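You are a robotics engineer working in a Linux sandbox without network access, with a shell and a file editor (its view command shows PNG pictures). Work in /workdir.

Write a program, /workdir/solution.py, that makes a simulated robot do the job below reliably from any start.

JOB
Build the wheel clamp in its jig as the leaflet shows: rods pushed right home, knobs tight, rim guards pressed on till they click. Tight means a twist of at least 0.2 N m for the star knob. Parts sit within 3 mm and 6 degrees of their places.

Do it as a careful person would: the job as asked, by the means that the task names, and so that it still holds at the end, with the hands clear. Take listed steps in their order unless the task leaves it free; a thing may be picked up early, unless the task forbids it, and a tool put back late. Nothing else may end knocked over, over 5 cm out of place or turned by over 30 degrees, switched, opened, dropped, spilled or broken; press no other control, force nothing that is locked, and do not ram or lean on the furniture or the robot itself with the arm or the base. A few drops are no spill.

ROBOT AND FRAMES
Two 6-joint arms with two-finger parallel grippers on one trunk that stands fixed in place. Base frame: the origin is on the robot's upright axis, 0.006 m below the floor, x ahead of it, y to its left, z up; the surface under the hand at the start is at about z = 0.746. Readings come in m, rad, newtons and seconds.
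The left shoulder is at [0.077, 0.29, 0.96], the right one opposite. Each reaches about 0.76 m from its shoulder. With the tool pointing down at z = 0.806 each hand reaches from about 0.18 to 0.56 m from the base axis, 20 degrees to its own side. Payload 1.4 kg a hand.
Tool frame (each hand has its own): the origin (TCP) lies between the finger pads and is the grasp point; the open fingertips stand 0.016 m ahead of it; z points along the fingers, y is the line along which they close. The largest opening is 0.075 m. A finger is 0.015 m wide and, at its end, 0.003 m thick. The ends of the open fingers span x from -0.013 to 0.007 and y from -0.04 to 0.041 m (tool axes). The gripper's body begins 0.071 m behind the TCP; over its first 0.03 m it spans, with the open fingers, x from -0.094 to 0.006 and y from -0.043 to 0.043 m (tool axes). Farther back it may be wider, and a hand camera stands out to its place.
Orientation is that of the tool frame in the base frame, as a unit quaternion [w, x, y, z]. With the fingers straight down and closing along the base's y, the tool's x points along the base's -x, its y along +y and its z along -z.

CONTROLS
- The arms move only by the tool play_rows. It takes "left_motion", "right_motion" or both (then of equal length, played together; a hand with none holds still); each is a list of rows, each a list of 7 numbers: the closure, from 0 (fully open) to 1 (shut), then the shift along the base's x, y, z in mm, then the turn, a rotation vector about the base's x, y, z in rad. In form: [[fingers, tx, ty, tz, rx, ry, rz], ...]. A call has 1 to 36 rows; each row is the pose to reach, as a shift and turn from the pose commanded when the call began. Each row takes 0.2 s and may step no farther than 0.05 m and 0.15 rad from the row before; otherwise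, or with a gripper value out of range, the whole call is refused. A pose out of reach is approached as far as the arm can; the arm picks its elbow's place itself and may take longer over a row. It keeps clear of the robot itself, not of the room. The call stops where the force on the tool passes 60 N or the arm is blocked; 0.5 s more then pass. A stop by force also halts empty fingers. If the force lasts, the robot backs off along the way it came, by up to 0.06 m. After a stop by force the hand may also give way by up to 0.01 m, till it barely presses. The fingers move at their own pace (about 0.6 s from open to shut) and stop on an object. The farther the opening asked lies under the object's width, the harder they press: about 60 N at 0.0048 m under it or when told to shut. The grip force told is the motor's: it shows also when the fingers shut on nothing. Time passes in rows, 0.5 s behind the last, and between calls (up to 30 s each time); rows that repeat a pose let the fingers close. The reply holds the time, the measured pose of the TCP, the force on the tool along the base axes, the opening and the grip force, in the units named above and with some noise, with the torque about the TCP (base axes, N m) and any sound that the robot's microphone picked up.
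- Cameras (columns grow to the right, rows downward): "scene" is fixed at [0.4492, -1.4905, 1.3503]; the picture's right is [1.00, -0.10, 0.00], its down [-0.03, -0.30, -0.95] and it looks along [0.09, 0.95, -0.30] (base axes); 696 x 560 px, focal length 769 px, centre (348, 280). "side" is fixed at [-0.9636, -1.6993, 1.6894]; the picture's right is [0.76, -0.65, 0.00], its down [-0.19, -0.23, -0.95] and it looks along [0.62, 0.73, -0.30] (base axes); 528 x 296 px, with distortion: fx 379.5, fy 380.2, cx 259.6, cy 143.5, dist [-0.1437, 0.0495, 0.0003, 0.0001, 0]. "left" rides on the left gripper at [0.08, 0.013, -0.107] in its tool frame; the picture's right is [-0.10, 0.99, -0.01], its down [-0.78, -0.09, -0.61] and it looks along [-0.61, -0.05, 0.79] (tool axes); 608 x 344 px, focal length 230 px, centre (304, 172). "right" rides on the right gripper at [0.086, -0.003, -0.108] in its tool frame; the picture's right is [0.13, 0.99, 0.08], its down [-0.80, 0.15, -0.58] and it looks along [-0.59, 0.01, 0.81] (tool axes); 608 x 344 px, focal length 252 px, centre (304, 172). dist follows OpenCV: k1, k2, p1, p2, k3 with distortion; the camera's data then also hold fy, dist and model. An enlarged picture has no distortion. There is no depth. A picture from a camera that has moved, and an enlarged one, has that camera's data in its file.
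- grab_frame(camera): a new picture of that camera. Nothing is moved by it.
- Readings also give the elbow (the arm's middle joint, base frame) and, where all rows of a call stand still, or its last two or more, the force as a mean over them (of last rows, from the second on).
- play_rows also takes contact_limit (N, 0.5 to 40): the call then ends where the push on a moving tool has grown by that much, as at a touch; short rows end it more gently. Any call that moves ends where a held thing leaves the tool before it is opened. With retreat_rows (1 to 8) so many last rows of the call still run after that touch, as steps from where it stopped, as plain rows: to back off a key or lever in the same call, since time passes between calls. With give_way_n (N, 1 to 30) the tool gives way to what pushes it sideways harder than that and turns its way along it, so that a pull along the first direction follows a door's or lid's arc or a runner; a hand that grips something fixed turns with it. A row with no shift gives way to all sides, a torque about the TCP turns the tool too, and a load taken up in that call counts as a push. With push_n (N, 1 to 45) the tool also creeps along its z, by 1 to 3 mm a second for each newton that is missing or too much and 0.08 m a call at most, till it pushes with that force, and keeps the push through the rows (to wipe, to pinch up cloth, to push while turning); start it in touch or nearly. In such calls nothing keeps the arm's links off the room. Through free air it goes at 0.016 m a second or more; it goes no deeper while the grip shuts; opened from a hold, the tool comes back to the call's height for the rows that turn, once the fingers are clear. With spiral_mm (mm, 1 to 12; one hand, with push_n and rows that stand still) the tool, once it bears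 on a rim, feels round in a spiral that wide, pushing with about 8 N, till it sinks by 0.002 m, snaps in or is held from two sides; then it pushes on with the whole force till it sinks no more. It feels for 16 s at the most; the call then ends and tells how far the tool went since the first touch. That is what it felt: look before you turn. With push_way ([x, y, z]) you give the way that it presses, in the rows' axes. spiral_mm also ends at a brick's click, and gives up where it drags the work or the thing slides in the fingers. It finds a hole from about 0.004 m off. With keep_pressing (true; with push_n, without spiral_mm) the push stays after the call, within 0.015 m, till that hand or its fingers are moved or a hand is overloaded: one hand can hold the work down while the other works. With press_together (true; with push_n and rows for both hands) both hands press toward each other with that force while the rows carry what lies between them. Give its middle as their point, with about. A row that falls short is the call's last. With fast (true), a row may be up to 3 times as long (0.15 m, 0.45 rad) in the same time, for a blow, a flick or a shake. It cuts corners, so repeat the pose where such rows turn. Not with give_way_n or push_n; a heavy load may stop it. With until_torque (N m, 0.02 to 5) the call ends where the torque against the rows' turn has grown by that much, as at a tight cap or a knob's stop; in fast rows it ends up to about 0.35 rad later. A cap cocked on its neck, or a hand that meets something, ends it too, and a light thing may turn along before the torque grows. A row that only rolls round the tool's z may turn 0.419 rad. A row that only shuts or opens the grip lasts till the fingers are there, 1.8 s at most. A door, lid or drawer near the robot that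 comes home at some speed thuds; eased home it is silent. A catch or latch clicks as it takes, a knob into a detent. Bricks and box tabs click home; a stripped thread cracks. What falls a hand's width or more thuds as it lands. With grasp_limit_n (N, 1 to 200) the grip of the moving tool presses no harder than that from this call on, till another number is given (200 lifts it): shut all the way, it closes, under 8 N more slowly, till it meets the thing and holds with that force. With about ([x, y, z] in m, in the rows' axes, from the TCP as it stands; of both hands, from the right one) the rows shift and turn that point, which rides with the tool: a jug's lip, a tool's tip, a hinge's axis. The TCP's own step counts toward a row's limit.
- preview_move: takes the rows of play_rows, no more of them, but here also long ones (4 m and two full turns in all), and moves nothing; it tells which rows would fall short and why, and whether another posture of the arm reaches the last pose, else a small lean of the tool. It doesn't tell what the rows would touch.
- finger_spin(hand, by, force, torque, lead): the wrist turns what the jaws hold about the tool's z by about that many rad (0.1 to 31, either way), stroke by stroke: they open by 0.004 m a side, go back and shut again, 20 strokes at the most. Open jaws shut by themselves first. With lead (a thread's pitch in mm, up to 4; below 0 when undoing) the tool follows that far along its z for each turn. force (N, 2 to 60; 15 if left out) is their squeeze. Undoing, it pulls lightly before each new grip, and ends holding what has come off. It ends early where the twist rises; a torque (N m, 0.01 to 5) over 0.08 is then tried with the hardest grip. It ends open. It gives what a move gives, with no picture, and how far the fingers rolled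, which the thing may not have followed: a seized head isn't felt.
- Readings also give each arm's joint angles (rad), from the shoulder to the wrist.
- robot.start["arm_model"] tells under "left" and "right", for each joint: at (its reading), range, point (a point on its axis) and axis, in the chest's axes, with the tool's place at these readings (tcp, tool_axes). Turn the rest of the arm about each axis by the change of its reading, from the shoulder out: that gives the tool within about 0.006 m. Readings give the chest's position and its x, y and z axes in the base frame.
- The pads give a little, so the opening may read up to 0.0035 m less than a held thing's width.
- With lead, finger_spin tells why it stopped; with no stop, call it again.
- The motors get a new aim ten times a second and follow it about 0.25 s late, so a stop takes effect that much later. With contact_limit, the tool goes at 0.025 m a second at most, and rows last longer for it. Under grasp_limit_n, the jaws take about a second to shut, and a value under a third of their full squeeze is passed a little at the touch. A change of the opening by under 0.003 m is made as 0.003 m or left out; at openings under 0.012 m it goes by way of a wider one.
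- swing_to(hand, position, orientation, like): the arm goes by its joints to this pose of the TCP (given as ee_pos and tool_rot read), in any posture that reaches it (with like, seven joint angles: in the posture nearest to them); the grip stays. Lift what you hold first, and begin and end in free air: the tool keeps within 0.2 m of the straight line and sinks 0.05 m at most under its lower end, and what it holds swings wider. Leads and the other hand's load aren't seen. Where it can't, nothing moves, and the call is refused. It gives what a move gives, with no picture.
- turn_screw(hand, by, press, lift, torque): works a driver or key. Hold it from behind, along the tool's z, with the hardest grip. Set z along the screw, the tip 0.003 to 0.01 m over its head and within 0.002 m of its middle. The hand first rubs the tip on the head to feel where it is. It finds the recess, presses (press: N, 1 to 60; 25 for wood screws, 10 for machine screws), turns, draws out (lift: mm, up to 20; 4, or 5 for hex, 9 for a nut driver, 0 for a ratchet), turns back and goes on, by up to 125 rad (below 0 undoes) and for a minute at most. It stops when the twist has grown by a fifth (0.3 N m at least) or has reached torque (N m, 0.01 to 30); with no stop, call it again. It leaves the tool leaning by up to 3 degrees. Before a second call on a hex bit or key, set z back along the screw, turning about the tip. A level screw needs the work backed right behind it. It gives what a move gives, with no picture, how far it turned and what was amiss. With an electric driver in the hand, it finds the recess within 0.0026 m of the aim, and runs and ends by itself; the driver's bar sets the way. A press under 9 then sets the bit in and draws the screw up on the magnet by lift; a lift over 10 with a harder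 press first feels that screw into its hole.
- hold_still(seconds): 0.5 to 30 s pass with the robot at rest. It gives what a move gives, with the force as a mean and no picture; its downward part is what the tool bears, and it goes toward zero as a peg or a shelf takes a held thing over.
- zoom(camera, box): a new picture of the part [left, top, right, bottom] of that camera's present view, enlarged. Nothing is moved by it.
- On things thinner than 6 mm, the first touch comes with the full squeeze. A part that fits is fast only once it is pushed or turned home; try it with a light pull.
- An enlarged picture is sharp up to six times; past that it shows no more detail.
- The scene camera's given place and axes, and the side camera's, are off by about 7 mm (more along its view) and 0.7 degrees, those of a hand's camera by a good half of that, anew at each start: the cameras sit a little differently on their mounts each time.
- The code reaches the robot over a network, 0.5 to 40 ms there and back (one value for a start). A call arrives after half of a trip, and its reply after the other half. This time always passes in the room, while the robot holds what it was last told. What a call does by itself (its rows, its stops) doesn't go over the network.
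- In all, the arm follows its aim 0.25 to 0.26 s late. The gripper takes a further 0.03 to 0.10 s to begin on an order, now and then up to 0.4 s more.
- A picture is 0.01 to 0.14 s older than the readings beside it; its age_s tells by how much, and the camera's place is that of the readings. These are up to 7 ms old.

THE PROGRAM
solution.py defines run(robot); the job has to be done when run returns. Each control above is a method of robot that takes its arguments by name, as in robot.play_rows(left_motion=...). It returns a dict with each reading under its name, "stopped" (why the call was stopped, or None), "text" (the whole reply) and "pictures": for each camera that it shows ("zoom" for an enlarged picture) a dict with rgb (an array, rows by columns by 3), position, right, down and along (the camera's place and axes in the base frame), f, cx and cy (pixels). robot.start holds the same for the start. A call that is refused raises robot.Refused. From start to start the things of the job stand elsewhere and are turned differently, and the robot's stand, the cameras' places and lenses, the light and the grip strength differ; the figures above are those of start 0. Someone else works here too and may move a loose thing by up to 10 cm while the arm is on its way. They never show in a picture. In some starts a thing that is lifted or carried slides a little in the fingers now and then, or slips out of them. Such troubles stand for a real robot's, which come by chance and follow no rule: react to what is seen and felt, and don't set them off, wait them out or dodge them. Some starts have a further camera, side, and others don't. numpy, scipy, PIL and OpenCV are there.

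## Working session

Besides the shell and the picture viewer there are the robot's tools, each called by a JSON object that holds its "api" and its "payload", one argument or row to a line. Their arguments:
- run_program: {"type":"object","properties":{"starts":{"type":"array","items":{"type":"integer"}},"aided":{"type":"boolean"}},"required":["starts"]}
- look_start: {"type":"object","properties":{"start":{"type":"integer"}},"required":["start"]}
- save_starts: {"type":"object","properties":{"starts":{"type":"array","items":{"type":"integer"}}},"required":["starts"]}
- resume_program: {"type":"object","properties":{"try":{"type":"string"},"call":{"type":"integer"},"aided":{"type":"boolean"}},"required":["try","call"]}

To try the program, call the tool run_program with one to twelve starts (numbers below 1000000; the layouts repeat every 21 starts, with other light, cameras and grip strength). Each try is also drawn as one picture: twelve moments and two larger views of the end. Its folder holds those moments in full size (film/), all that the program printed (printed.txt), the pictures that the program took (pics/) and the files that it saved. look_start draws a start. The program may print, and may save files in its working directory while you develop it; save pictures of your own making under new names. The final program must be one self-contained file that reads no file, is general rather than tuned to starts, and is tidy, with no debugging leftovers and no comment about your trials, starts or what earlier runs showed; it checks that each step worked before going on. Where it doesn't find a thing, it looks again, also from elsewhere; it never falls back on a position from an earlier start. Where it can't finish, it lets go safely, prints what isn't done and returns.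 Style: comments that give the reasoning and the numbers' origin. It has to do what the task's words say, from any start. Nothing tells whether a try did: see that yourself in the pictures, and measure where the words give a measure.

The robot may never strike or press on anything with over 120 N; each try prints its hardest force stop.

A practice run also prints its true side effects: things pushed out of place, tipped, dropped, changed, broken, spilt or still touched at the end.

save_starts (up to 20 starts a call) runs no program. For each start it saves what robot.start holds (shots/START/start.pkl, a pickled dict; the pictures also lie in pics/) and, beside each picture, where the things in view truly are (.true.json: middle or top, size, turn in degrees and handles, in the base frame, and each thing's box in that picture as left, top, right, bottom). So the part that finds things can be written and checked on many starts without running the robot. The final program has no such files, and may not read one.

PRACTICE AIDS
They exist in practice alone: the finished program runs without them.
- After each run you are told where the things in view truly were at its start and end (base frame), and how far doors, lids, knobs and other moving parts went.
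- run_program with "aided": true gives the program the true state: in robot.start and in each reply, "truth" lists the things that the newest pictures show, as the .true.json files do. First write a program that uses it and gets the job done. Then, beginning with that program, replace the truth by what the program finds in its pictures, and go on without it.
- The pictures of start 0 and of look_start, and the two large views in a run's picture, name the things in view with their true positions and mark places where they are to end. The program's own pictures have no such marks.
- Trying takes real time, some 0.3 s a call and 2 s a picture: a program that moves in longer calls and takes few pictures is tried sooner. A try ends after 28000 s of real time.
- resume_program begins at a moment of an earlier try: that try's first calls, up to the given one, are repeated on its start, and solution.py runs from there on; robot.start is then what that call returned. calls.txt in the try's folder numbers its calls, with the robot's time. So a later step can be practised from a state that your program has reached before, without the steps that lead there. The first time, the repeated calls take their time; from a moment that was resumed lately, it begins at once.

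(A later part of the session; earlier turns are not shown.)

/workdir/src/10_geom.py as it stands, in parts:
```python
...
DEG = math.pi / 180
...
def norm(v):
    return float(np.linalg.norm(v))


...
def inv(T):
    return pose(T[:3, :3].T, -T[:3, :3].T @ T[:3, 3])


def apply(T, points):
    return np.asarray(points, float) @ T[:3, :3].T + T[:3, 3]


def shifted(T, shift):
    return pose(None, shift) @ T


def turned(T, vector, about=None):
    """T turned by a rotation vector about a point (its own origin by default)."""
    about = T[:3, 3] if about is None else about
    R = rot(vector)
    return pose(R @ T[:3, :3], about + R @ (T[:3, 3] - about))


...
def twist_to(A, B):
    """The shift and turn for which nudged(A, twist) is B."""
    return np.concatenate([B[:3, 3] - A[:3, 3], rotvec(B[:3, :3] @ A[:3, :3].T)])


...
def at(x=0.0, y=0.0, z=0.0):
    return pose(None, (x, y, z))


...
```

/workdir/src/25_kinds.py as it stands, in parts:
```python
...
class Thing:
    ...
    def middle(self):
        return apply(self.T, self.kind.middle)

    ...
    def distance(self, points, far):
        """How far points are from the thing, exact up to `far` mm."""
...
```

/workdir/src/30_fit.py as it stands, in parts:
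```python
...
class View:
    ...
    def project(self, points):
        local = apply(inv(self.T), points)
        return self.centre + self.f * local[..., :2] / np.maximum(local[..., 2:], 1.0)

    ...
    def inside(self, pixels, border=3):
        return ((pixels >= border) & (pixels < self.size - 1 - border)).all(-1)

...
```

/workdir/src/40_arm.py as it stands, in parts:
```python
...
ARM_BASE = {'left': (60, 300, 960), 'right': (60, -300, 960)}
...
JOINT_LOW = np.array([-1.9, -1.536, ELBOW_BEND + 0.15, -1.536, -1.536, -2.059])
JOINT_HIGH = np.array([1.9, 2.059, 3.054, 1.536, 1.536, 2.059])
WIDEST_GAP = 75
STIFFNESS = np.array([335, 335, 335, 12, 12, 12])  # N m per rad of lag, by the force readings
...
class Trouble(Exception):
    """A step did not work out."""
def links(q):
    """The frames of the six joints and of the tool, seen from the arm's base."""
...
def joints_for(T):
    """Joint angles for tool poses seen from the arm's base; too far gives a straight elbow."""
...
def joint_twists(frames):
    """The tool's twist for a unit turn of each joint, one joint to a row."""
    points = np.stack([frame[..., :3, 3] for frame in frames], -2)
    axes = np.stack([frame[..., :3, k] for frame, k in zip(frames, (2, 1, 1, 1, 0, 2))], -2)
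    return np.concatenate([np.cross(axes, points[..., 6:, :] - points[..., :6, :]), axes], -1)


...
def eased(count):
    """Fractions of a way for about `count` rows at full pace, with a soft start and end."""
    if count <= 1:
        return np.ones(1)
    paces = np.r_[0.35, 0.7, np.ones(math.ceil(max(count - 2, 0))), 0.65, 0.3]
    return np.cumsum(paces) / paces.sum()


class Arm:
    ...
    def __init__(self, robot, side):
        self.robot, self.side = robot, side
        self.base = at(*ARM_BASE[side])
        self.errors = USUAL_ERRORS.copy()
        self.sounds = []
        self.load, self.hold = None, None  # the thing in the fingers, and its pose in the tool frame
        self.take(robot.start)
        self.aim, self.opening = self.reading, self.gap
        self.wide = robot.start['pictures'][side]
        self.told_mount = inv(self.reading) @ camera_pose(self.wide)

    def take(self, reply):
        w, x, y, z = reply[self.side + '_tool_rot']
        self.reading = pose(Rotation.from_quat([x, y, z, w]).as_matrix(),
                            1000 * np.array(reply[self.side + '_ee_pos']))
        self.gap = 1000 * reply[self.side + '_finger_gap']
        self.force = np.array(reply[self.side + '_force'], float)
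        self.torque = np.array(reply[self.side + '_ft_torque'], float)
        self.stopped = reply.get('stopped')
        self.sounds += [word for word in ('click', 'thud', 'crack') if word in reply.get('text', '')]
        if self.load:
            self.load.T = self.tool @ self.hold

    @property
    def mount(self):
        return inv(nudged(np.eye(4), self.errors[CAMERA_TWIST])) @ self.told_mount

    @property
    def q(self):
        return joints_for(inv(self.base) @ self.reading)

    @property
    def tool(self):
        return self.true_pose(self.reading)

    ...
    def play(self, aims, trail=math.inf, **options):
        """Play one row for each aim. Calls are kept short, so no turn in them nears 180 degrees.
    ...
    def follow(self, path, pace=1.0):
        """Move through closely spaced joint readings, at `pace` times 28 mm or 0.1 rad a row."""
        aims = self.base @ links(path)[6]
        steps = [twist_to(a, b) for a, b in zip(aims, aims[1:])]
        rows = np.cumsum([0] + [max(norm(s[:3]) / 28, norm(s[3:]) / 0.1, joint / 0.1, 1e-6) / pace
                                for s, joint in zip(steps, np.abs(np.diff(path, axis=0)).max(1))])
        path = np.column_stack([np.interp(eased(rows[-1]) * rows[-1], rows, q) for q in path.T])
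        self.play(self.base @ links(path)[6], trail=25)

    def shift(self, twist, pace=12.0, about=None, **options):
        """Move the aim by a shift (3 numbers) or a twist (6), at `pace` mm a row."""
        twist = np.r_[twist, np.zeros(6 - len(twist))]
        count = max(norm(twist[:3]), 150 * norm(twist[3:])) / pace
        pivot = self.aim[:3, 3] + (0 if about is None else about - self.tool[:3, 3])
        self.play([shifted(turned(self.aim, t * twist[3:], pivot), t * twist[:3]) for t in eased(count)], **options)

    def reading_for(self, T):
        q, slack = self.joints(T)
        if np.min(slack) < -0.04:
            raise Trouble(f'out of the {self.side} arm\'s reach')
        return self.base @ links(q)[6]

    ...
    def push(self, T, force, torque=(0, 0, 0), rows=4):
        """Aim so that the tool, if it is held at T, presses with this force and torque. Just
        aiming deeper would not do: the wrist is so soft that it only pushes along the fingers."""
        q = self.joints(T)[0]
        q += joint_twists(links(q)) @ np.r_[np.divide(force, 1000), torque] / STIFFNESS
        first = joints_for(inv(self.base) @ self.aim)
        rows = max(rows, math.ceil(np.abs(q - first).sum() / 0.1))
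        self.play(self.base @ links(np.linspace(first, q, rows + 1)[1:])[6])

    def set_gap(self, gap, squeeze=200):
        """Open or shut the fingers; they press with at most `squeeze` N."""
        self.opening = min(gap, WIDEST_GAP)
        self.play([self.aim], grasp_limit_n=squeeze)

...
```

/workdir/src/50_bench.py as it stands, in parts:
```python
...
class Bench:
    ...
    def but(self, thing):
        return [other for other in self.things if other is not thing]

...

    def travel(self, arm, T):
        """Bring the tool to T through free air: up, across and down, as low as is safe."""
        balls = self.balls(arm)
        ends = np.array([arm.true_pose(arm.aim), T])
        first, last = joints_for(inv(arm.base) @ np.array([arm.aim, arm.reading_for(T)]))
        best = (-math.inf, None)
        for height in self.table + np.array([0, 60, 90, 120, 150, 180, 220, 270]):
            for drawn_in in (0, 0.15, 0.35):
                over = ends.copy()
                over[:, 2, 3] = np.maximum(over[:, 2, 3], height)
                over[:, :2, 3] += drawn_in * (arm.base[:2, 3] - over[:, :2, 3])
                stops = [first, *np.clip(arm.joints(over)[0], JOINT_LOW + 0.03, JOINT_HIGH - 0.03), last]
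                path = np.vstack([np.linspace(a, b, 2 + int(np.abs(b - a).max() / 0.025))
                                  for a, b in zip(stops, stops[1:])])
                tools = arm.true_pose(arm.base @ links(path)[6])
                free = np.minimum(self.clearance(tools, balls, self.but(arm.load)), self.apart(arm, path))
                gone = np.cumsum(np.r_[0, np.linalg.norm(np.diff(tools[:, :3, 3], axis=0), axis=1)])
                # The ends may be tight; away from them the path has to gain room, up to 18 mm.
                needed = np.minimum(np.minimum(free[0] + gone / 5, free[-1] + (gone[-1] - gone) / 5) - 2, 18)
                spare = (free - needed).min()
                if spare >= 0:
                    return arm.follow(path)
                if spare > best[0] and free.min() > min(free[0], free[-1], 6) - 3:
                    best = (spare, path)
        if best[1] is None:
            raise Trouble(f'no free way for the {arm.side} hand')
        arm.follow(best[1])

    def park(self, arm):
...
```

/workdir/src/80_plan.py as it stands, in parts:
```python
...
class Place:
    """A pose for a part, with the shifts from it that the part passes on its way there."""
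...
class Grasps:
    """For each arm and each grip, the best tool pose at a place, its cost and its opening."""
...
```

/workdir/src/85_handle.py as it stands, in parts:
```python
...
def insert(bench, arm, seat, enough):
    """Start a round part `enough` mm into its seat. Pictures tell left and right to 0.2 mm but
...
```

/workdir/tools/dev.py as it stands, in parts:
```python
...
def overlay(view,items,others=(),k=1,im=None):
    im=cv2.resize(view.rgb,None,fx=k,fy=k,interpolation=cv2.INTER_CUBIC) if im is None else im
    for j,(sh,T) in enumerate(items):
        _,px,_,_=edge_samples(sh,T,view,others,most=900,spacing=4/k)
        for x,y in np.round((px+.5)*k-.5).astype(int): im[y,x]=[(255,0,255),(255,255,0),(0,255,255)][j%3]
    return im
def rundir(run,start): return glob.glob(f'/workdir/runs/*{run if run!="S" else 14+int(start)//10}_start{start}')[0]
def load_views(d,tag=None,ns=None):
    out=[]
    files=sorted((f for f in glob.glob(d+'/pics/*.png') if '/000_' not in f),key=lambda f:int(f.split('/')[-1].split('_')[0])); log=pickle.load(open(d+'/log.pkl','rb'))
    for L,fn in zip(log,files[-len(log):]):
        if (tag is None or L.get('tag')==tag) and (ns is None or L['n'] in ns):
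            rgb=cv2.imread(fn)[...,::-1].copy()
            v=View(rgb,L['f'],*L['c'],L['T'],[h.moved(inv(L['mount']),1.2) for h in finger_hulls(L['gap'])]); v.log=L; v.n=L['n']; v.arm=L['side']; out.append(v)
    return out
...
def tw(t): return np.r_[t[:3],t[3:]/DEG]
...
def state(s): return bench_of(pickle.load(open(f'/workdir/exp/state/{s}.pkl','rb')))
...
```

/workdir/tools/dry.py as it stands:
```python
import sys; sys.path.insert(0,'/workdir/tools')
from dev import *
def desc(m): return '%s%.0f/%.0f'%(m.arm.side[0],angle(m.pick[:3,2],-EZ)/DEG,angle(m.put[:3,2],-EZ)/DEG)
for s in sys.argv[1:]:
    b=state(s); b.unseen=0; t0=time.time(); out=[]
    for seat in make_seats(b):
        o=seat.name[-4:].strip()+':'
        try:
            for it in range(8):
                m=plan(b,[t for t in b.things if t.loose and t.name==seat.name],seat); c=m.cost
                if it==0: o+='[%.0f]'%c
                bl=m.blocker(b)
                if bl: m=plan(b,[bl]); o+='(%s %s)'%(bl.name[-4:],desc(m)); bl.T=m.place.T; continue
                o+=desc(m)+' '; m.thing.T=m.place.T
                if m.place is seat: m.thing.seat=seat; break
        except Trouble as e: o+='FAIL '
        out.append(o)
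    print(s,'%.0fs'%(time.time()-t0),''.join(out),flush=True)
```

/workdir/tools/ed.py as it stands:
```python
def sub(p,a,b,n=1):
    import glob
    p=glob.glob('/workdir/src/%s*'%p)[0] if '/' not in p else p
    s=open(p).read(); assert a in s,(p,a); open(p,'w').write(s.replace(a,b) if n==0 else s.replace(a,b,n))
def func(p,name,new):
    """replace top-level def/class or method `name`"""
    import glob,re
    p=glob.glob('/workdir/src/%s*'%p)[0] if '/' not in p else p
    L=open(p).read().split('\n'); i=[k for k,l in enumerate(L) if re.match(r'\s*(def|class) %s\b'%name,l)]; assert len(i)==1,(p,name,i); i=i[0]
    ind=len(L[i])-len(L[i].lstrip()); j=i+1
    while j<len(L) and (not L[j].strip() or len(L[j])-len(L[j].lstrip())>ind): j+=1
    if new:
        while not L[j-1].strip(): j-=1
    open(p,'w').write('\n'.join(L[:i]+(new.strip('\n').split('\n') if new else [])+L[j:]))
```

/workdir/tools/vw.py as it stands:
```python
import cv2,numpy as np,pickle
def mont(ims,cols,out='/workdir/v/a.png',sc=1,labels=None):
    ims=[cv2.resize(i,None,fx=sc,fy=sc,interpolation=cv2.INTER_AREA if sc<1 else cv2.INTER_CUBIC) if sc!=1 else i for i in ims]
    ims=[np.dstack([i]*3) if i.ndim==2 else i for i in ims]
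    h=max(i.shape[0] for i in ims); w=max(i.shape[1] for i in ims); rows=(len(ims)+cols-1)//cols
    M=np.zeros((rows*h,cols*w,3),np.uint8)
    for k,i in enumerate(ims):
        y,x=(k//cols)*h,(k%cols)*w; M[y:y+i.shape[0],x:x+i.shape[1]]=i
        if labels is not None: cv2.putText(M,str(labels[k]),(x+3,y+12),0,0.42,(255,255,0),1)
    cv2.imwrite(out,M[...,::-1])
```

```bash
cd /workdir && python3 - <<'E'
import sys; sys.path.insert(0,'/workdir/tools')
from dev import *
# is bias = (q_aim - q) + J^T W / K steady while only the friction state / contact changes?
for run,rng in (('027',range(226,250)),('027',range(395,423)),('027',range(271,305))):
    print(run)
    for p in pickle.load(open(rundir(run,0)+'/play.pkl','rb')):
        if p['n'] in rng:
            base=at(*ARM_BASE[p['side']]); q=joints_for(inv(base)@p['reading']); qa=joints_for(inv(base)@p['aim'])
            J=joint_twists(links(q)); w=J@np.r_[p['force']/1000,p['torque']]/STIFFNESS
            print(p['n'],((qa-q)/DEG).round(2),((qa-q+w)/DEG).round(2),((qa-q+w)@J)[:3].round(1))
E
(python3 tools/dry.py 0 1 2 3 4 5 6 7 8 9 > /tmp/d1 2>&1 & python3 tools/dry.py 10 11 12 13 14 15 16 17 18 19 > /tmp/d2 2>&1; wait)
```

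```text
027
227 [-0.02 -0.71 -1.6   1.47 -0.21  0.16] [-0.06 -0.72 -1.84 -4.96  0.28 -0.33] [29.9 -7.6 23.8]
229 [-0.02 -0.46 -1.74  1.99 -0.35  0.03] [ 0.02 -0.28 -1.5   6.01 -0.72  0.24] [-15.4   5.6   2.6]
231 [ 0.06 -0.83 -1.25  1.48 -0.37 -0.02] [ 0.18 -1.03 -1.58 -4.88 -1.24 -0.07] [30.  -0.7 25.6]
233 [ 0.05 -0.33 -2.55  2.7  -0.25 -0.09] [ 0.06 -0.08 -2.38  4.36 -0.4   0.1 ] [-4.8  2.9  8.1]
235 [-0.04  0.02 -2.36  2.67 -0.28 -0.18] [ 0.01  0.08 -2.21  6.06 -0.81  0.11] [-12.8   5.1   3.3]
237 [-0.04 -0.28 -1.6   1.77 -0.14 -0.12] [-0.02 -0.23 -1.53  3.11 -0.35  0.18] [-4.2  1.8  6.6]
239 [-0.02 -0.67 -0.97  0.9  -0.16 -0.19] [ 0.12 -0.46 -0.62  7.91 -1.4   0.53] [-26.5  11.1  -2.8]
240 [-0.04 -0.48 -0.93  1.01 -0.22 -0.23] [-0.09 -0.65 -1.07 -0.72  0.11 -0.36] [ 9.3 -3.3 13. ]
242 [-0.07 -0.65 -1.12  1.49 -0.07 -0.18] [ 0.06 -0.47 -0.8   7.78 -1.26  0.56] [-25.1   9.8  -1.8]
244 [-0.06 -0.7  -0.9   1.1  -0.25 -0.23] [-0.05 -0.71 -0.95 -0.08 -0.33 -0.2 ] [ 6.6 -1.  12.1]
246 [-0.06  0.45 -0.47  3.1   0.4  -0.03] [-0.14 -1.03 -1.28 -0.51  0.2  -0.16] [10.8 -4.2 17.3]
248 [-0.02  0.35 -0.51  1.06  0.24  0.04] [-0.07 -0.98 -1.12  1.16 -0.05  0.  ] [ 3.5 -1.3 13.6]
249 [-0.02  0.64 -0.08  0.37  0.11 -0.04] [-0.05  0.53 -0.15 -0.09  0.27 -0.12] [-0.3 -1.4 -3.9]
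027
396 [-0.   -0.74 -1.17  2.   -0.02 -0.29] [ 0.28 -0.76 -1.31 -1.87 -1.66 -1.25] [12.8  6.7  9.7]
398 [-0.05 -0.7  -1.42  2.08 -0.21  0.05] [-0.17 -0.68 -1.29  5.29  0.75  1.03] [-10.4  -4.   11.4]
400 [-0.   -0.02 -2.23  2.41  0.04 -0.11] [ 0.13 -0.17 -2.45 -1.59  0.1  -1.1 ] [14.8  2.8 14.3]
402 [ 0.01 -0.27 -1.38  1.9  -0.05  0.15] [ 0.05 -0.29 -1.41  1.41 -0.26 -0.23] [1.9 1.1 8. ]
404 [ 0.14 -0.25 -1.32  1.8   0.27  0.44] [ 0.2  -0.43 -1.47  0.1   1.35 -0.13] [ 6.   0.5 14.3]
406 [ 0.03 -0.37 -1.02  1.47  0.16  0.38] [-0.14 -0.33 -0.89  4.54  1.23  1.09] [-9.8 -4.4  8.3]
408 [ 0.   -0.24 -1.48  1.84  0.17  0.1 ] [-0.05 -0.3  -1.46  2.85  0.91  0.59] [-2.5 -2.2 10.6]
411 [-0.22  0.39 -0.82  1.52 -4.61 -0.18] [ 0.01 -0.61 -1.32  0.88  1.3  -0.24] [ 3.8 -1.3 14.6]
413 [-0.31  0.06  0.45  1.12 -7.25 -0.26] [-0.06 -1.23 -0.12  2.28  1.01  0.38] [-3.6 -2.5 13.2]
415 [ -0.26   0.58  -0.01   2.36 -10.44  -0.07] [-0.01 -1.03 -0.73  3.51  1.32  0.54] [-4.7 -2.4 14.6]
417 [ -0.24   0.81   0.31   2.46 -13.25   0.31] [-0.03 -1.23 -0.67  2.07  1.97  0.58] [-0.8 -2.9 18.6]
419 [ -0.17   0.94   0.77   2.45 -15.85  -0.27] [-0.05 -1.41 -0.42  0.33  2.21  0.09] [ 3.4 -2.6 20.4]
421 [ -0.19   1.38   0.87   3.05 -19.39  -0.15] [-0.07 -1.39 -0.5   1.42  2.98  0.19] [ 1.  -3.8 22.3]
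027
272 [ 0.03 -0.13  0.09 -0.73 -0.02 -0.17] [ 0.09 -0.13 -0.11 -6.09 -0.76  0.04] [18.7 13.5 15.4]
274 [ 0.04 -0.41  0.3  -1.17  0.31 -0.12] [ 0.13 -0.43  0.06 -7.48 -0.82  0.26] [22.4 16.4 21. ]
276 [ 0.02 -0.29  0.35 -1.46  0.32 -0.15] [ 0.1  -0.34  0.18 -5.28 -0.51  0.03] [15.4 11.1 14.2]
278 [ 0.06  0.05  0.13 -1.19  0.32 -0.18] [ 0.    0.16  0.37  4.22  1.02 -0.28] [-13.8 -10.8 -13.6]
280 [ 0.08  0.21  0.38 -1.05  0.33 -0.06] [ 0.09  0.03  0.32 -0.56  0.5   0.12] [ 0.5 -0.1 -1. ]
281 [ 0.1   0.13  0.86 -0.69  0.35 -0.05] [ 0.06 -0.03  0.77 -1.33  0.69 -0.11] [ 1.6 -0.7 -1.4]
282 [ 0.06  0.38  0.59  0.14  0.32 -0.05] [ 0.06 -0.04  0.36 -1.39  0.63 -0.19] [3.3 0.3 1.7]
284 [ 0.03 -0.37  0.14 -0.38  0.37 -0.04] [ 0.08 -0.14  0.34  2.42 -0.16  0.05] [-9.1 -3.3 -6.6]
286 [ 0.04  0.53 -1.03  0.5   0.26  0.16] [ 0.06  0.73 -0.68  7.98  0.48  0.11] [-23.7 -13.3 -20.8]
288 [ 0.1   0.07  0.09 -0.65  0.45  0.17] [ 0.1   0.08 -0.03 -4.16  0.3   0.31] [13.1  7.4  8.6]
290 [ 0.08  0.02 -0.04 -0.69  0.41  0.16] [ 0.19  0.05 -0.06 -1.62 -0.51  0.35] [3.8 6.3 3.3]
292 [-0.03  0.16 -0.13 -0.46 -0.05  0.13] [-0.04  0.43  0.27  7.95  0.28 -0.24] [-26.7 -15.8 -23.3]
294 [ 0.08  0.11 -0.47  0.13  0.09  0.14] [ 0.04  0.28 -0.28  3.34  0.5   0.03] [-9.9 -6.3 -8.1]
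296 [-0.01  0.13 -0.03 -0.34  0.02  0.07] [-0.04  0.13  0.02  1.14  0.52 -0.09] [-3.2 -4.  -3.8]
298 [ 0.08  0.48 -0.77  0.06  0.05  0.04] [ 0.14  0.62 -0.51  5.72  0.04  0.02] [-18.2  -8.  -15.4]
300 [ 0.07  0.19 -0.19 -0.38  0.07 -0.02] [ 0.16  0.4   0.1   5.68 -0.38  0.03] [-20.6  -7.7 -17.1]
302 [ 0.04  0.48  0.49  2.81 -0.22  0.09] [ 0.02  0.11  0.39  4.11  0.43 -0.18] [-14.8  -9.1 -12.1]
304 [ 0.02  0.1   0.37  0.46 -0.01  0.05] [-0.05  0.24  0.63  6.23  0.77 -0.29] [-22.1 -15.1 -19.3]
```

```bash
cd /workdir && cat /tmp/d1 /tmp/d2 | grep -E '^(3|12|16|19|7) ' | cut -c1-900
```

```text
3 11s cket:[8]l35/35 l10/10 iage:[4]l20/20 cket:[6]l40/40 rod:[16]( rod l0/0)(claw r10/10)r0/10 rod:[24](claw r0/0)(claw r0/0)(claw r0/0)(claw r0/0)(claw r0/0)(claw r0/0)(claw r0/0)(claw r0/0)knob:[6]r40/40 knob:[21](claw r40/40)r40/40 claw:[5]l30/30 claw:[5]r30/30 claw:[4]l20/20 claw:[4]r0/0 uard:[8]l45/45 uard:[5]r30/30 uard:[10]r30/60 uard:[10]l20/70 
7 32s cket:[4]l15/15 iage:[4]l20/20 cket:[9]l0/0 r35/35 rod:[4]r0/0 rod:[3](claw r0/0)r0/0 knob:[4]r20/20 knob:[4]r20/20 claw:[5]l20/20 claw:[4]r20/20 claw:[4]r15/15 claw:[11]r61/61 uard:[8]r45/45 uard:[7]r50/40 uard:[8]r41/50 uard:[10]r0/0 r50/40 
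12 39s cket:[4]l0/0 iage:[4]l5/5 cket:[5]l25/25 rod:[17](claw r0/0)(claw r0/0)r20/0 rod:[5](claw r0/0)r0/0 knob:[4]r20/20 knob:[8]r50/50 claw:[4]l10/10 claw:[4]r15/15 claw:[4]l15/15 claw:[4]r0/0 uard:[9]r30/60 uard:[4]r20/20 uard:[11]l30/60 uard:[12]r5/5 r50/40 
16 43s cket:[6]l40/40 iage:[5]l30/30 cket:[9]l10/10 r30/30 rod:[4](claw r5/5)r0/0 rod:[4]r0/0 knob:[5]r20/20 knob:[12]r53/53 claw:[5]l30/30 claw:[4]r20/20 claw:[4]r20/20 claw:[4]r0/0 uard:[11]r30/60 uard:[9]r30/60 uard:FAIL uard:FAIL 
```

```bash
cd /workdir && python3 - <<'E'
import sys; sys.path.insert(0,'/workdir/tools')
from dev import *
for run in ('027',):
    for p in pickle.load(open(rundir(run,0)+'/play.pkl','rb')):
        if p['side']=='left' and (p['n']<228 or 248<p['n']<396):
            base=at(*ARM_BASE[p['side']]); qa=joints_for(inv(base)@p['aim'])
            print(p['n'],p['aim'][:3,3].round(),tw(twist_to(p['aim'],p['reading'])).round(1),qa.round(2))
E
```

```text
1 [539.  74. 877.] [ -1.5   0.1 -13.4   0.1   0.4  -0.2] [-0.58  1.28  0.24  1.58 -0.7  -1.5 ]
2 [296. 406. 958.] [ -3.5   0.  -11.1  -0.2   0.2   0.5] [ 0.42 -0.11  2.    1.   -0.01 -0.01]
210 [ 364. -113.  829.] [-2.3 -0.1 -9.5  0.   0.2 -0.1] [-0.98  0.91  1.11  0.86 -0.34 -0.89]
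212 [ 372. -112.  813.] [-0.6 -0.1 -9.5 -0.  -0.1  0.3] [-0.97  0.94  1.13  0.8  -0.33 -0.84]
213 [ 371. -113.  812.] [ 0.   0.2 -9.4  0.  -0.1  0.3] [-0.97  0.94  1.13  0.8  -0.33 -0.84]
214 [ 370. -113.  812.] [-0.3 -0.1 -9.4  0.1 -0.2  0.2] [-0.97  0.94  1.13  0.79 -0.33 -0.84]
216 [ 370. -112.  799.] [-0.5  0.1 -9.2  0.  -0.   0. ] [-0.97  0.96  1.15  0.76 -0.33 -0.85]
218 [ 368. -111.  797.] [ -1.5   1.5 -12.4   0.1   0.2   0.5] [-0.96  0.91  1.24  0.65 -0.27 -0.65]
219 [ 368. -113.  801.] [ -0.2   0.3 -11.   -0.1  -0.    0.5] [-0.97  0.91  1.23  0.66 -0.27 -0.65]
220 [ 367. -112.  800.] [ -0.    0.7 -11.3   0.    0.1   0.5] [-0.97  0.91  1.24  0.65 -0.27 -0.65]
221 [ 367. -112.  800.] [ -0.5   0.3 -10.8   0.1   0.1   0.1] [-0.97  0.91  1.24  0.65 -0.27 -0.65]
222 [ 367. -112.  840.] [ -0.5   0.6 -14.    0.3   0.3   0.1] [-0.97  0.86  1.17  0.78 -0.27 -0.65]
225 [598. 203. 859.] [-1.1 -0.5 -9.7 -0.1  0.1  0.2] [-0.2   0.85  1.14  0.64 -0.12 -0.23]
227 [596. 205. 861.] [ -3.3   0.1 -13.6  -0.1   0.9   0.1] [-0.2   0.82  1.18  0.62 -0.13 -0.23]
249 [594. 204. 821.] [ 2.6 -0.   5.9 -0.1 -0.9  0. ] [-0.2   0.89  1.22  0.54 -0.13 -0.23]
250 [594. 204. 861.] [  0.5   0.3 -13.4   0.1  -0.2   0.1] [-0.2   0.85  1.13  0.67 -0.13 -0.23]
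252 [296. 406. 958.] [ -1.5  -1.7 -11.9  -0.    0.3   0.3] [ 0.42 -0.11  2.    1.   -0.01 -0.01]
380 [ 475. -156.  804.] [ 0.1 -0.1 -9.  -0.2  0.   0.1] [-0.88  1.04  1.12  0.23 -0.25 -0.27]
382 [ 477. -154.  788.] [ 0.2  1.2 -9.7  0.1  0.3  0.3] [-0.88  1.07  1.14  0.19 -0.25 -0.26]
383 [ 477. -155.  788.] [  0.1   1.8 -10.5   0.2   0.4   0.3] [-0.88  1.07  1.13  0.19 -0.25 -0.26]
384 [ 477. -155.  789.] [ -0.5   1.3 -12.3  -0.    0.3   0.2] [-0.88  1.07  1.13  0.19 -0.25 -0.26]
386 [ 477. -156.  777.] [-0.2  0.9 -8.5 -0.4  0.2  0.3] [-0.88  1.09  1.13  0.16 -0.25 -0.26]
387 [ 477. -156.  773.] [-0.5  0.3 -9.  -0.3  0.1  0.1] [-0.88  1.1   1.13  0.16 -0.25 -0.26]
389 [ 476. -156.  773.] [ 0.2 -0.5 -8.7 -0.3  0.   0.1] [-0.88  1.1   1.14  0.15 -0.25 -0.26]
390 [ 476. -156.  773.] [ 0.3 -0.4 -8.8 -0.4 -0.1  0.1] [-0.88  1.1   1.14  0.15 -0.25 -0.26]
391 [ 476. -156.  813.] [ -1.3   0.1 -14.2  -0.1   0.1   0.1] [-0.88  1.03  1.11  0.25 -0.25 -0.26]
394 [606. 211. 876.] [-0.4 -0.5 -9.3  0.1 -0.3  0. ] [ 0.11  1.12  0.85  1.06  0.77 -1.75]
```

```bash
cd /workdir && python3 - <<'E'
import sys; sys.path.insert(0,'tools')
from ed import *
func('40_','play','''
    def play(self, path, trail=math.inf, **options):
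        """Play one row for each set of joint readings, in calls so short that no turn in them nears
        180 degrees. After a row that falls short the robot counts from another pose, so rows are
        kept in reach, and an arm that ends over `trail` mm off takes its bearings anew."""
        closure = float(np.clip(1 - self.opening / WIDEST_GAP, 0, 1))
        aims = self.base @ links(np.clip(path, JOINT_LOW - 0.02, JOINT_HIGH + 0.02))[6]
        for first in range(0, len(aims), 30):
            part = aims[first:first + 30]
            rows = [[closure, *twist_to(self.aim, aim).tolist()] for aim in part]
            self.take(self.robot.play_rows(**{self.side + '_motion': rows}, **options))
            self.aim = part[-1]
            if self.stopped or self.lag > trail:
                self.aim = self.reading
                raise Trouble(f'the {self.side} arm did not get there ({self.stopped or "it fell short"})')
''')
sub('40_','self.play(self.base @ links(path)[6], trail=25)','self.play(path, trail=25)')
sub('40_','''        self.play([shifted(turned(self.aim, t * twist[3:], pivot), t * twist[:3]) for t in eased(count)], **options)''','''        self.play(self.posture([shifted(turned(self.aim, t * twist[3:], pivot), t * twist[:3]) for t in eased(count)]))''')
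sub('40_','about=None, **options):','about=None):')
sub('40_','first = joints_for(inv(self.base) @ self.aim)','first = self.posture(self.aim)')
sub('40_','self.play(self.base @ links(np.linspace(first, q, rows + 1)[1:])[6])','self.play(np.linspace(first, q, rows + 1)[1:])')
sub('40_','self.play([self.aim], grasp_limit_n=squeeze)','self.play(self.posture([self.aim]), grasp_limit_n=squeeze)')
sub('40_','''    @property
    def q(self):
        return joints_for(inv(self.base) @ self.reading)
''','''    def posture(self, reading):
        return joints_for(inv(self.base) @ reading)

    @property
    def q(self):
        return self.posture(self.reading)

    @property
    def lag(self):
        return norm((self.aim - self.reading)[:3, 3])
''')
sub('40_',"        self.sounds += [word for word in ('click', 'thud', 'crack') if word in reply.get('text', '')]\n","        self.clicked |= any(word in reply.get('text', '') for word in ('click', 'snap'))\n")
sub('40_',"self.sounds = []","self.clicked = False")
sub('50_',"first, last = joints_for(inv(arm.base) @ np.array([arm.aim, arm.reading_for(T)]))","first, last = arm.posture([arm.aim, arm.reading_for(T)])")
sub('50_','''    def travel(self, arm, T):
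        """Bring the tool to T through free air: up, across and down, as low as is safe."""
''','''    def route(self, arm, T):
        """Joint readings that take the tool to T: up, across and down, as low as is safe."""
''')
sub('50_',"return arm.follow(path)","return path")
sub('50_',"        arm.follow(best[1])\n",'''        return best[1]

    def travel(self, arm, T):
        arm.follow(self.route(arm, T))
        # In free air friction accounts for 5 mm of lag at most; more is a lasting offset.
        if arm.lag > 7:
            arm.aim = arm.reading
''')
E
grep -n "\.play(\|sounds" src/*.py | grep -v "^src/40"; python3 - <<'E'
import sys; sys.path.insert(0,'/workdir/tools')
from dev import *
b=state(16); b.unseen=0
for t in b.things: print(t.name,t.middle.round(),t.T[:3,2] if t.name=='rim guard' else '', [(o.name,o.distance(t.middle[None],50)[0].round()) for o in b.but(t) if o.distance(t.middle[None],50)[0]<40] if t.name=='rim guard' else '', Grasps(b,t,Place(t.T)).costs.min(1) if t.name=='rim guard' else '')
E
```

```text
src/90_build.py:38:    arm.sounds = []
src/90_build.py:41:        arm.tell('press %d %s' % (force - 4, arm.sounds)); t = true_of(seat.host.thing); P(t['centre'], t['tilt'], terr(arm.load))  #D
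src/90_build.py:42:        if 'click' in arm.sounds:
jig [515. -56. 747.]   
stand [  0.   0. 766.]   
leaflet [ 776. -102.  859.]   
holder [ 324. -414.  742.]   
sliding bracket [567. 177. 749.]   
head carriage [399. 266. 749.]   
rack [347. -49. 737.]   
guide rod [397. -30. 734.]   
guide rod [293.  30. 734.]   
end bracket [685. 280. 742.]   
rim guard [ 284. -286.  736.] [-0.72 -0.69  0.  ] [('holder', np.float64(20.0))] [0.22 2.38]
rim guard [ 318. -396.  746.] [0. 0. 1.] [('holder', np.float64(11.0))] [1024.06     inf]
rim guard [ 276. -588.  736.] [-1.   -0.09  0.  ] [] [0.06  inf]
rim guard [ 320. -341.  744.] [0.64 0.76 0.  ] [('holder', np.float64(9.0))] [1217.57     inf]
clamp claw [ 354. -264.  758.]   
clamp claw [ 485. -415.  758.]   
clamp claw [ 536. -498.  758.]   
clamp claw [ 326. -217.  758.]   
star knob [ 469. -456.  742.]   
star knob [ 757. -386.  742.]   
```

```bash
cd /workdir && python3 - <<'E'
import sys; sys.path.insert(0,'/workdir/tools')
from dev import *
b=state(16); h=b.things[3]; print(h.T[:3].round(2),b.scale)
for t in b.things:
    if t.name=='rim guard': print(apply(inv(h.T),t.middle), h.T[:3,:3].T@t.T[:3,2])
d=rundir('S',16); V=load_views(d)
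g=b.things[11].middle
c=[v for v in V if v.inside(v.project(g[None]),30)[0]]
c.sort(key=lambda v:-v.f/norm(v.eye-g))
mont([overlay(v,[(t.shape,t.T) for t in b.things if t.name in('holder','rim guard')]) for v in c[:4]],2)
for s in range(20):
    b=state(s); h=[t for t in b.things if t.name=='holder']
    if h: print(s,[(t.name[-5:],*apply(inv(h[0].T),t.middle).round().tolist()) for t in b.things if t.loose and h[0].distance(t.middle[None],50)[0]<22])
E
```

```text
[[   1.      0.07    0.    323.69]
 [  -0.07    1.      0.   -413.71]
 [   0.      0.      1.    727.6 ]] 0.9996145226820742
[-47.62 124.45   8.83] [-0.68 -0.74  0.  ]
[-7.18 17.11 18.2 ] [0. 0. 1.]
[ -36.22 -177.42    8.83] [-0.99 -0.15  0.  ]
[-7.99 71.87 16.34] [0.59 0.81 0.  ]
0 [('guard', -3.0, -99.0, 21.0)]
1 [('guard', -28.0, 22.0, 20.0), ('guard', 55.0, -131.0, 9.0)]
2 [('guard', -6.0, -23.0, 23.0), ('guard', -12.0, 51.0, 18.0), ('guard', -28.0, 8.0, 16.0)]
3 [('guard', -25.0, 19.0, 24.0), ('guard', -40.0, -78.0, 24.0)]
4 [('guard', -68.0, 54.0, 9.0), ('guard', -17.0, 32.0, 17.0), (' knob', -31.0, -102.0, 23.0)]
5 [('guard', -18.0, 7.0, 17.0), ('guard', -20.0, -75.0, 19.0)]
6 [('guard', -30.0, -39.0, 17.0), ('guard', -66.0, -10.0, 9.0), (' claw', -11.0, 82.0, 39.0)]
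7 [('guard', -13.0, -58.0, 24.0)]
8 [('guard', -64.0, 32.0, 9.0), ('guard', -63.0, -97.0, 11.0)]
9 [('guard', -26.0, -12.0, 22.0), ('guard', -62.0, -98.0, 9.0)]
10 [('guard', -16.0, 92.0, 19.0), ('guard', -28.0, -120.0, 11.0)]
11 [('guard', -6.0, -56.0, 19.0), ('guard', -7.0, 2.0, 19.0), ('guard', -46.0, 122.0, 9.0)]
12 [('guard', -63.0, 3.0, 9.0), ('guard', -33.0, -22.0, 19.0)]
13 [('guard', -8.0, 59.0, 23.0), ('guard', -21.0, -52.0, 16.0)]
14 [('guard', -66.0, 108.0, 9.0), (' knob', -15.0, -73.0, 22.0)]
15 [('guard', -42.0, -23.0, 17.0)]
16 [('guard', -48.0, 124.0, 9.0), ('guard', -7.0, 17.0, 18.0), ('guard', -8.0, 72.0, 16.0)]
17 [('guard', -29.0, 41.0, 24.0), ('guard', -63.0, -3.0, 9.0)]
18 [('guard', -65.0, -16.0, 9.0), ('guard', -41.0, -61.0, 11.0)]
19 [('guard', -8.0, 65.0, 21.0), ('guard', -55.0, -44.0, 9.0)]
```

View /workdir/v/a.png

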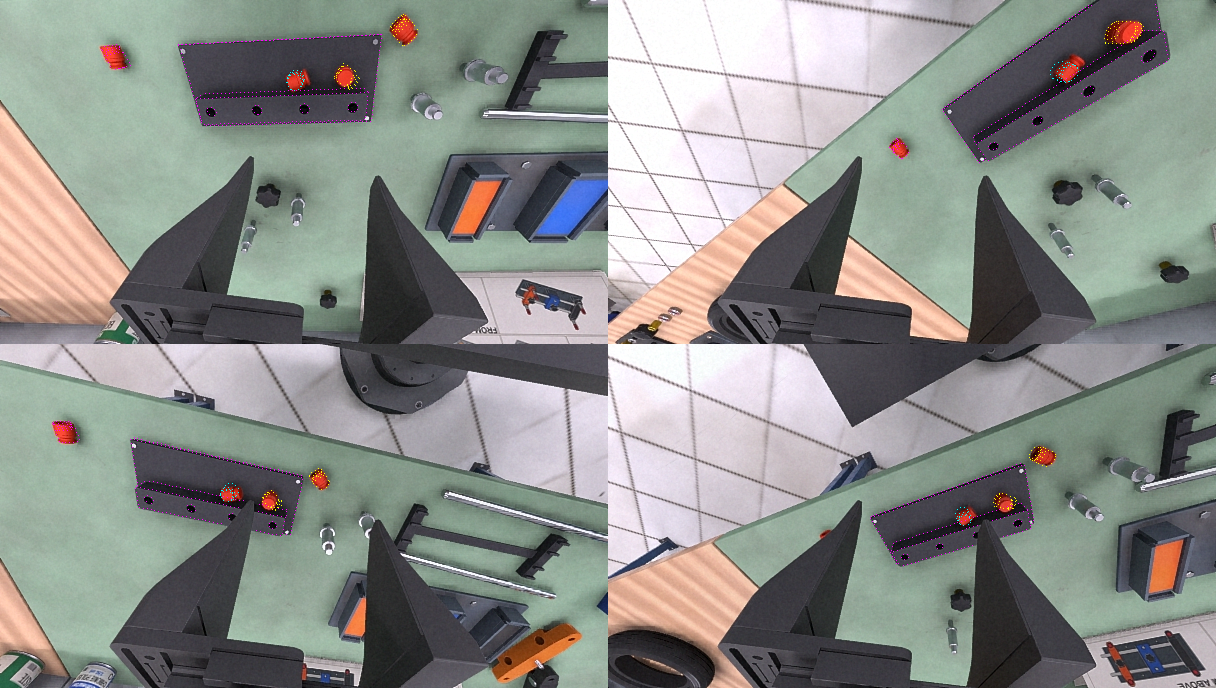

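```bash
cd /workdir && ls shots | tr '\n' ' '; python3 - <<'E'
import json,glob,collections
C=collections.Counter()
for d in glob.glob('shots/*'):
    seen={}
    for f in glob.glob(d+'/**/*.true.json',recursive=True):
        j=json.load(open(f)); j=j if isinstance(j,list) else j.get('things',j)
        for t in j: seen[(t['name'],tuple(t.get('centre',t.get('top',[]))))]=t
    for t in seen.values(): C[t['name'],t.get('tilt')]+=1
    if d.split('/')[-1] in('0','21','42','1','22'): print(d,sorted((t['name'][-5:],*t['centre'][:2],t.get('tilt')) for t in seen.values() if t['name'] in('rim guard','star knob')))
print(sorted(C.items(),key=str))
E
cat src/65_search.py
```

```text
0 1 10 11 12 13 14 15 16 17 18 19 2 21 27 3 4 42 48 5 6 7 8 9 shots/42 [(' knob', 0.568, -0.154, 0), (' knob', 0.721, -0.175, 0), ('guard', 0.325, -0.253, 90), ('guard', 0.407, -0.4, 90), ('guard', 0.422, -0.455, 90), ('guard', 0.479, -0.156, 90)]
shots/21 [(' knob', 0.568, -0.154, 0), (' knob', 0.721, -0.175, 0), ('guard', 0.325, -0.253, 90), ('guard', 0.407, -0.4, 90), ('guard', 0.422, -0.455, 90), ('guard', 0.479, -0.156, 90)]
shots/0 [(' knob', 0.568, -0.154, 0), (' knob', 0.721, -0.175, 0), ('guard', 0.325, -0.253, 90), ('guard', 0.407, -0.4, 90), ('guard', 0.422, -0.455, 90), ('guard', 0.479, -0.156, 90)]
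shots/1 [(' knob', 0.615, -0.188, 0), (' knob', 0.729, 0.008, 0), ('guard', 0.343, -0.008, 90), ('guard', 0.348, -0.141, 0), ('guard', 0.366, -0.336, 90), ('guard', 0.413, -0.299, 90)]
[(('clamp claw', 0), 96), (('end bracket', 0), 24), (('guide rod', 87), 2), (('guide rod', 90), 46), (('head carriage', 0), 24), (('leaflet', 0), 2), (('rim guard', 0), 12), (('rim guard', 180), 1), (('rim guard', 90), 83), (('sliding bracket', 0), 24), (('star knob', 0), 47)]


# ---------------------------------------------------------------------------------------------
# Finding things. Wide pictures from several places are pooled in a grid of cells over the bench;
# colour there says where to try a shape, and its edges decide whether it is there.
# ---------------------------------------------------------------------------------------------

CELL = 3.0
LAYERS = np.arange(2.0, 120, 6)  # heights over the table
RED, WARM, BLUE, DARK, SHINY, PALE, MAT = range(7)
COLOURS = {'sliding bracket': WARM, 'rim guard': RED, 'head carriage': BLUE, 'end bracket': DARK,
           'star knob': DARK, 'holder': DARK, 'rack': DARK, 'guide rod': SHINY, 'clamp claw': SHINY,
           'leaflet': PALE}


def tints(view):
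    """Brightness, greenness and warmth, as logarithms: a colour cast only adds to them."""
    r, g, b = cv2.split(np.log(cv2.GaussianBlur(view.rgb, (0, 0), 0.8).astype(np.float32) + 8))
    return np.dstack([g, g - (r + b) / 2, r - b])


def colour_masks(bench, views):
    """For each view of one camera, which pixels are of which colour. The green mat, which covers
    most of the ground round the jig, and the grey things on it set the scale."""
    ground = apply(bench.jig.T, list(itertools.product(range(-200, 201, 20), range(-600, 501, 20), [0])))
    samples = np.vstack([tints(view)[tuple(view.project(ground[view.sees(ground)]).astype(int).T[::-1])]
                         for view in views])
    grey, green = np.percentile(samples[:, 1], (5, 40))
    mat = np.median(samples[samples[:, 1] >= green], 0)
    for view in views:
        light, greenness, warmth = cv2.split(tints(view) - mat)
        red, warm, blue = warmth / 2 - greenness > 0.9, warmth > 0.7, warmth < -0.6
        plain = ~warm & ~blue
        neutral = plain & ((greenness < -0.5 * max(mat[1] - grey, 0.14)) | (light < -0.8))
        # Polished steel mirrors the mat; it shows only by standing out from what is round it.
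        smooth = cv2.GaussianBlur(view.rgb, (0, 0), 0.8)
        around = cv2.medianBlur(smooth, 21)
        shiny = cv2.absdiff(smooth, around).max(2) > 4 + 0.07 * around[..., 1]
        shiny = plain & (cv2.morphologyEx(shiny.astype(np.uint8), cv2.MORPH_CLOSE, np.ones((5, 5))) > 0)
        masks = np.dstack([red, warm, blue, neutral & (light < 0), shiny, neutral & (light >= 0),
                           (np.abs(warmth) < 0.3) & ~neutral, np.ones_like(warm)]).astype(np.uint8)
        hand = np.zeros(warm.shape, np.uint8)
        for hull in view.blockers:
            cv2.fillConvexPoly(hand, cv2.convexHull(view.project(apply(view.T, hull.points)).astype(np.int32)), 1)
        masks[cv2.dilate(hand, np.ones((9, 9))) > 0] = 0
        yield view, masks


def footprints(kind, rest):
    """Points in a thing that lies as `rest`, points just round it, and the headings worth trying."""
    thing = Thing(kind, rest)
    low, high = thing.corners.min(0) - 12, thing.corners.max(0) + 12
    low[2], high[2] = 1, min(high[2], 75)
    points = np.random.default_rng(0).uniform(low, high, (6000, 3))
    depth = thing.distance(points, 20)
    # A third of them are taken at the far ends, which alone tell where a long thing begins.
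    body, halo = (np.vstack([some[:36], some[np.argsort(-np.hypot(*some[:, :2].T))[:36:2]]])
                  for some in (points[depth < -1.5], points[(depth > 6) & (depth < 12)]))
    step = min(5 / np.hypot(*body[:, :2].T).max(), 20 * DEG)
    return body, halo, np.arange(0, kind.period(rest), step)


def clash(thing, other):
    """Whether a supposed thing lies in a known one, or is likely just the fringe of it."""
    fringe = other.name == 'leaflet' or other.loose and other.name in POCKET_Y
    inner = [hull.centre + share * (corner - hull.centre) for hull in thing.shape.hulls
             for corner in hull.points[::len(hull.points) // 8] for share in (0.2, 0.6)]
    depth = other.distance(apply(thing.T, inner), 15)
    return (depth < 0).mean() > 0.2 or fringe and (depth < 14).mean() > 0.5


class Search:
    def __init__(self, bench, views):
        self.bench, self.views = bench, views
        self.origin = np.array([100.0, -800.0])
        grid = np.stack(np.meshgrid(np.arange(310), np.arange(534), [0], indexing='ij'), -1)[:, :, 0]
        self.cells = grid * CELL + [*self.origin, bench.table]
        sums = np.zeros((len(LAYERS), *grid.shape[:2], MAT + 2), np.float32)
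        for arm in {view.arm for view in views}:
            for view, masks in colour_masks(bench, [view for view in views if view.arm is arm]):
                nearness = (200 / np.linalg.norm(self.cells - view.eye, axis=2, keepdims=True)) ** 2
                nearness = nearness.astype(np.float32)
                lens = np.array([[view.f, 0, view.centre[0]], [0, view.f, view.centre[1]], [0, 0, 1]])
                ahead = ((self.cells - view.eye) @ view.T[:3, 2] > 100)[..., None]
                for layer, z in zip(sums, LAYERS):
                    plane = np.array([[0, CELL, 0, 0], [CELL, 0, 0, 0], [*self.origin, bench.table + z, 1]]).T
                    layer += nearness * ahead * cv2.warpPerspective(
                        masks, lens @ inv(view.T)[:3] @ plane, grid.shape[1::-1],
                        flags=cv2.INTER_NEAREST | cv2.WARP_INVERSE_MAP)
        self.shares = sums[..., :-1] / (sums[..., -1:] + 0.05)

    def mat_border(self):
        mat = cv2.erode((self.shares[0, ..., MAT] > 0.7).astype(np.uint8), np.ones((5, 5)))
        _, labels, stats, _ = cv2.connectedComponentsWithStats(mat)
        largest = labels == 1 + np.argmax(stats[1:, cv2.CC_STAT_AREA])
        return ConvexHull(self.cells[largest, :2]).equations

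    def index(self, points):
        return np.round((points[..., :2] - self.origin) / CELL).astype(np.int32)

    def supports(self):
        """The height over the table of whatever a loose thing could lie on, for each cell."""
        heights = np.zeros(self.cells.shape[:2], np.float32)
        hulls = [hull.moved(thing.T) for thing in self.bench.things if not thing.loose
                 for hull in thing.shape.hulls]
        for hull in sorted(hulls, key=lambda hull: hull.points[:, 2].max()):
            cv2.fillConvexPoly(heights, cv2.convexHull(self.index(hull.points)[:, ::-1].copy()),
                               hull.points[:, 2].max() - self.bench.table)
        return heights

    def guesses(self, kind, rest, allowed, count):
        """The poses in which a thing that lies as `rest` is best filled with its colour."""
        shares, supports = self.shares[..., COLOURS[kind.name]].reshape(len(LAYERS), -1), self.supports()
        body, halo, turns = footprints(kind, rest)
        lowest = np.minimum((supports.ravel() + np.median(body[:, 2])) // 6, len(LAYERS) - 3).astype(int)
        possible = allowed.ravel() & (np.take_along_axis(shares, lowest + [[0], [2]], 0).max(0) > 0.4)
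        starts = np.flatnonzero(possible)[::3 if len(turns) > 40 else 1]
        best = np.zeros((3, supports.size), np.float32)
        for turn in turns:
            points = apply(spin(2, turn), np.vstack([body, halo]))
            steps = np.round(points[:, :2] / CELL).astype(int) @ [supports.shape[1], 1]
            cells = starts[possible.take(starts[:, None] + steps[:len(body):5], mode='wrap').mean(1) > 0.75]
            under = (cells[:, None] + steps) % supports.size
            lift = supports.ravel()[under[:, :len(body)]].max(1)
            layers = np.minimum((points[:, 2] + lift[:, None] + 1) // 6, len(LAYERS) - 1).astype(int)
            filled = shares[layers, under]
            score = filled[:, :len(body)].mean(1) - 0.6 * filled[:, len(body):].mean(1) - lift / 300
            better = score > best[0, cells]
            best[:, cells[better]] = score[better], np.full(better.sum(), turn), lift[better]
        scores, found = best[0].reshape(supports.shape), []
        while len(found) < count and scores.max() > 0.1:
            k = int(scores.argmax())
            i, j = divmod(k, scores.shape[1])
            found.append((scores[i, j], at(*self.cells[i, j] + best[2, k] * EZ) @ spin(2, best[1, k]) @ rest))
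            cv2.circle(scores, (j, i), 3, 0, -1)
        return found

    def fit(self, kind, T):
        middle = apply(T, kind.middle)
        others = self.bench.hulls(near=middle)
        marks = apply(T, kind.shape.corners[::len(kind.shape.corners) // 8])
        views = sorted(self.views, key=lambda v: -v.sees(marks).mean() * v.f / norm(v.eye - middle))[:4]
        return refine(kind.shape, T, views, spread((8, 8, 2), np.array([2, 2, 15]) * DEG), others, most=200)

    def find(self, kind, rests, near=None):
        """Poses where a thing of this kind may be that is not yet known, the likeliest first."""
        # The mat's found border lies some 6 mm inside the true one.
        allowed = self.bench.on_mat(self.cells) > np.abs(kind.shape.bounds).max() / 8 - 12
        if near is not None:
            allowed &= np.linalg.norm(self.cells[..., :2] - near[:2], axis=2) < 170
        guesses = sorted((guess for rest in rests for guess in self.guesses(kind, rest, allowed, 120)),
                         key=lambda guess: -guess[0])
        offered, fits = [], []
        for batch, least in ((guesses[:16], 1.0), (guesses[16:150], 0.7)):
            for filled, T in batch:
                fit = self.fit(kind, T)
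                fits.append((1.5 * fit.score + 0.75 * filled, Thing(kind, fit.T)))
            for merit, thing in sorted(fits, key=lambda fit: -fit[0]):
                if merit > least and not any(clash(thing, other) for other in self.bench.things + offered):
                    offered.append(thing)
                    thing.merit = merit  #D
                    yield thing
```

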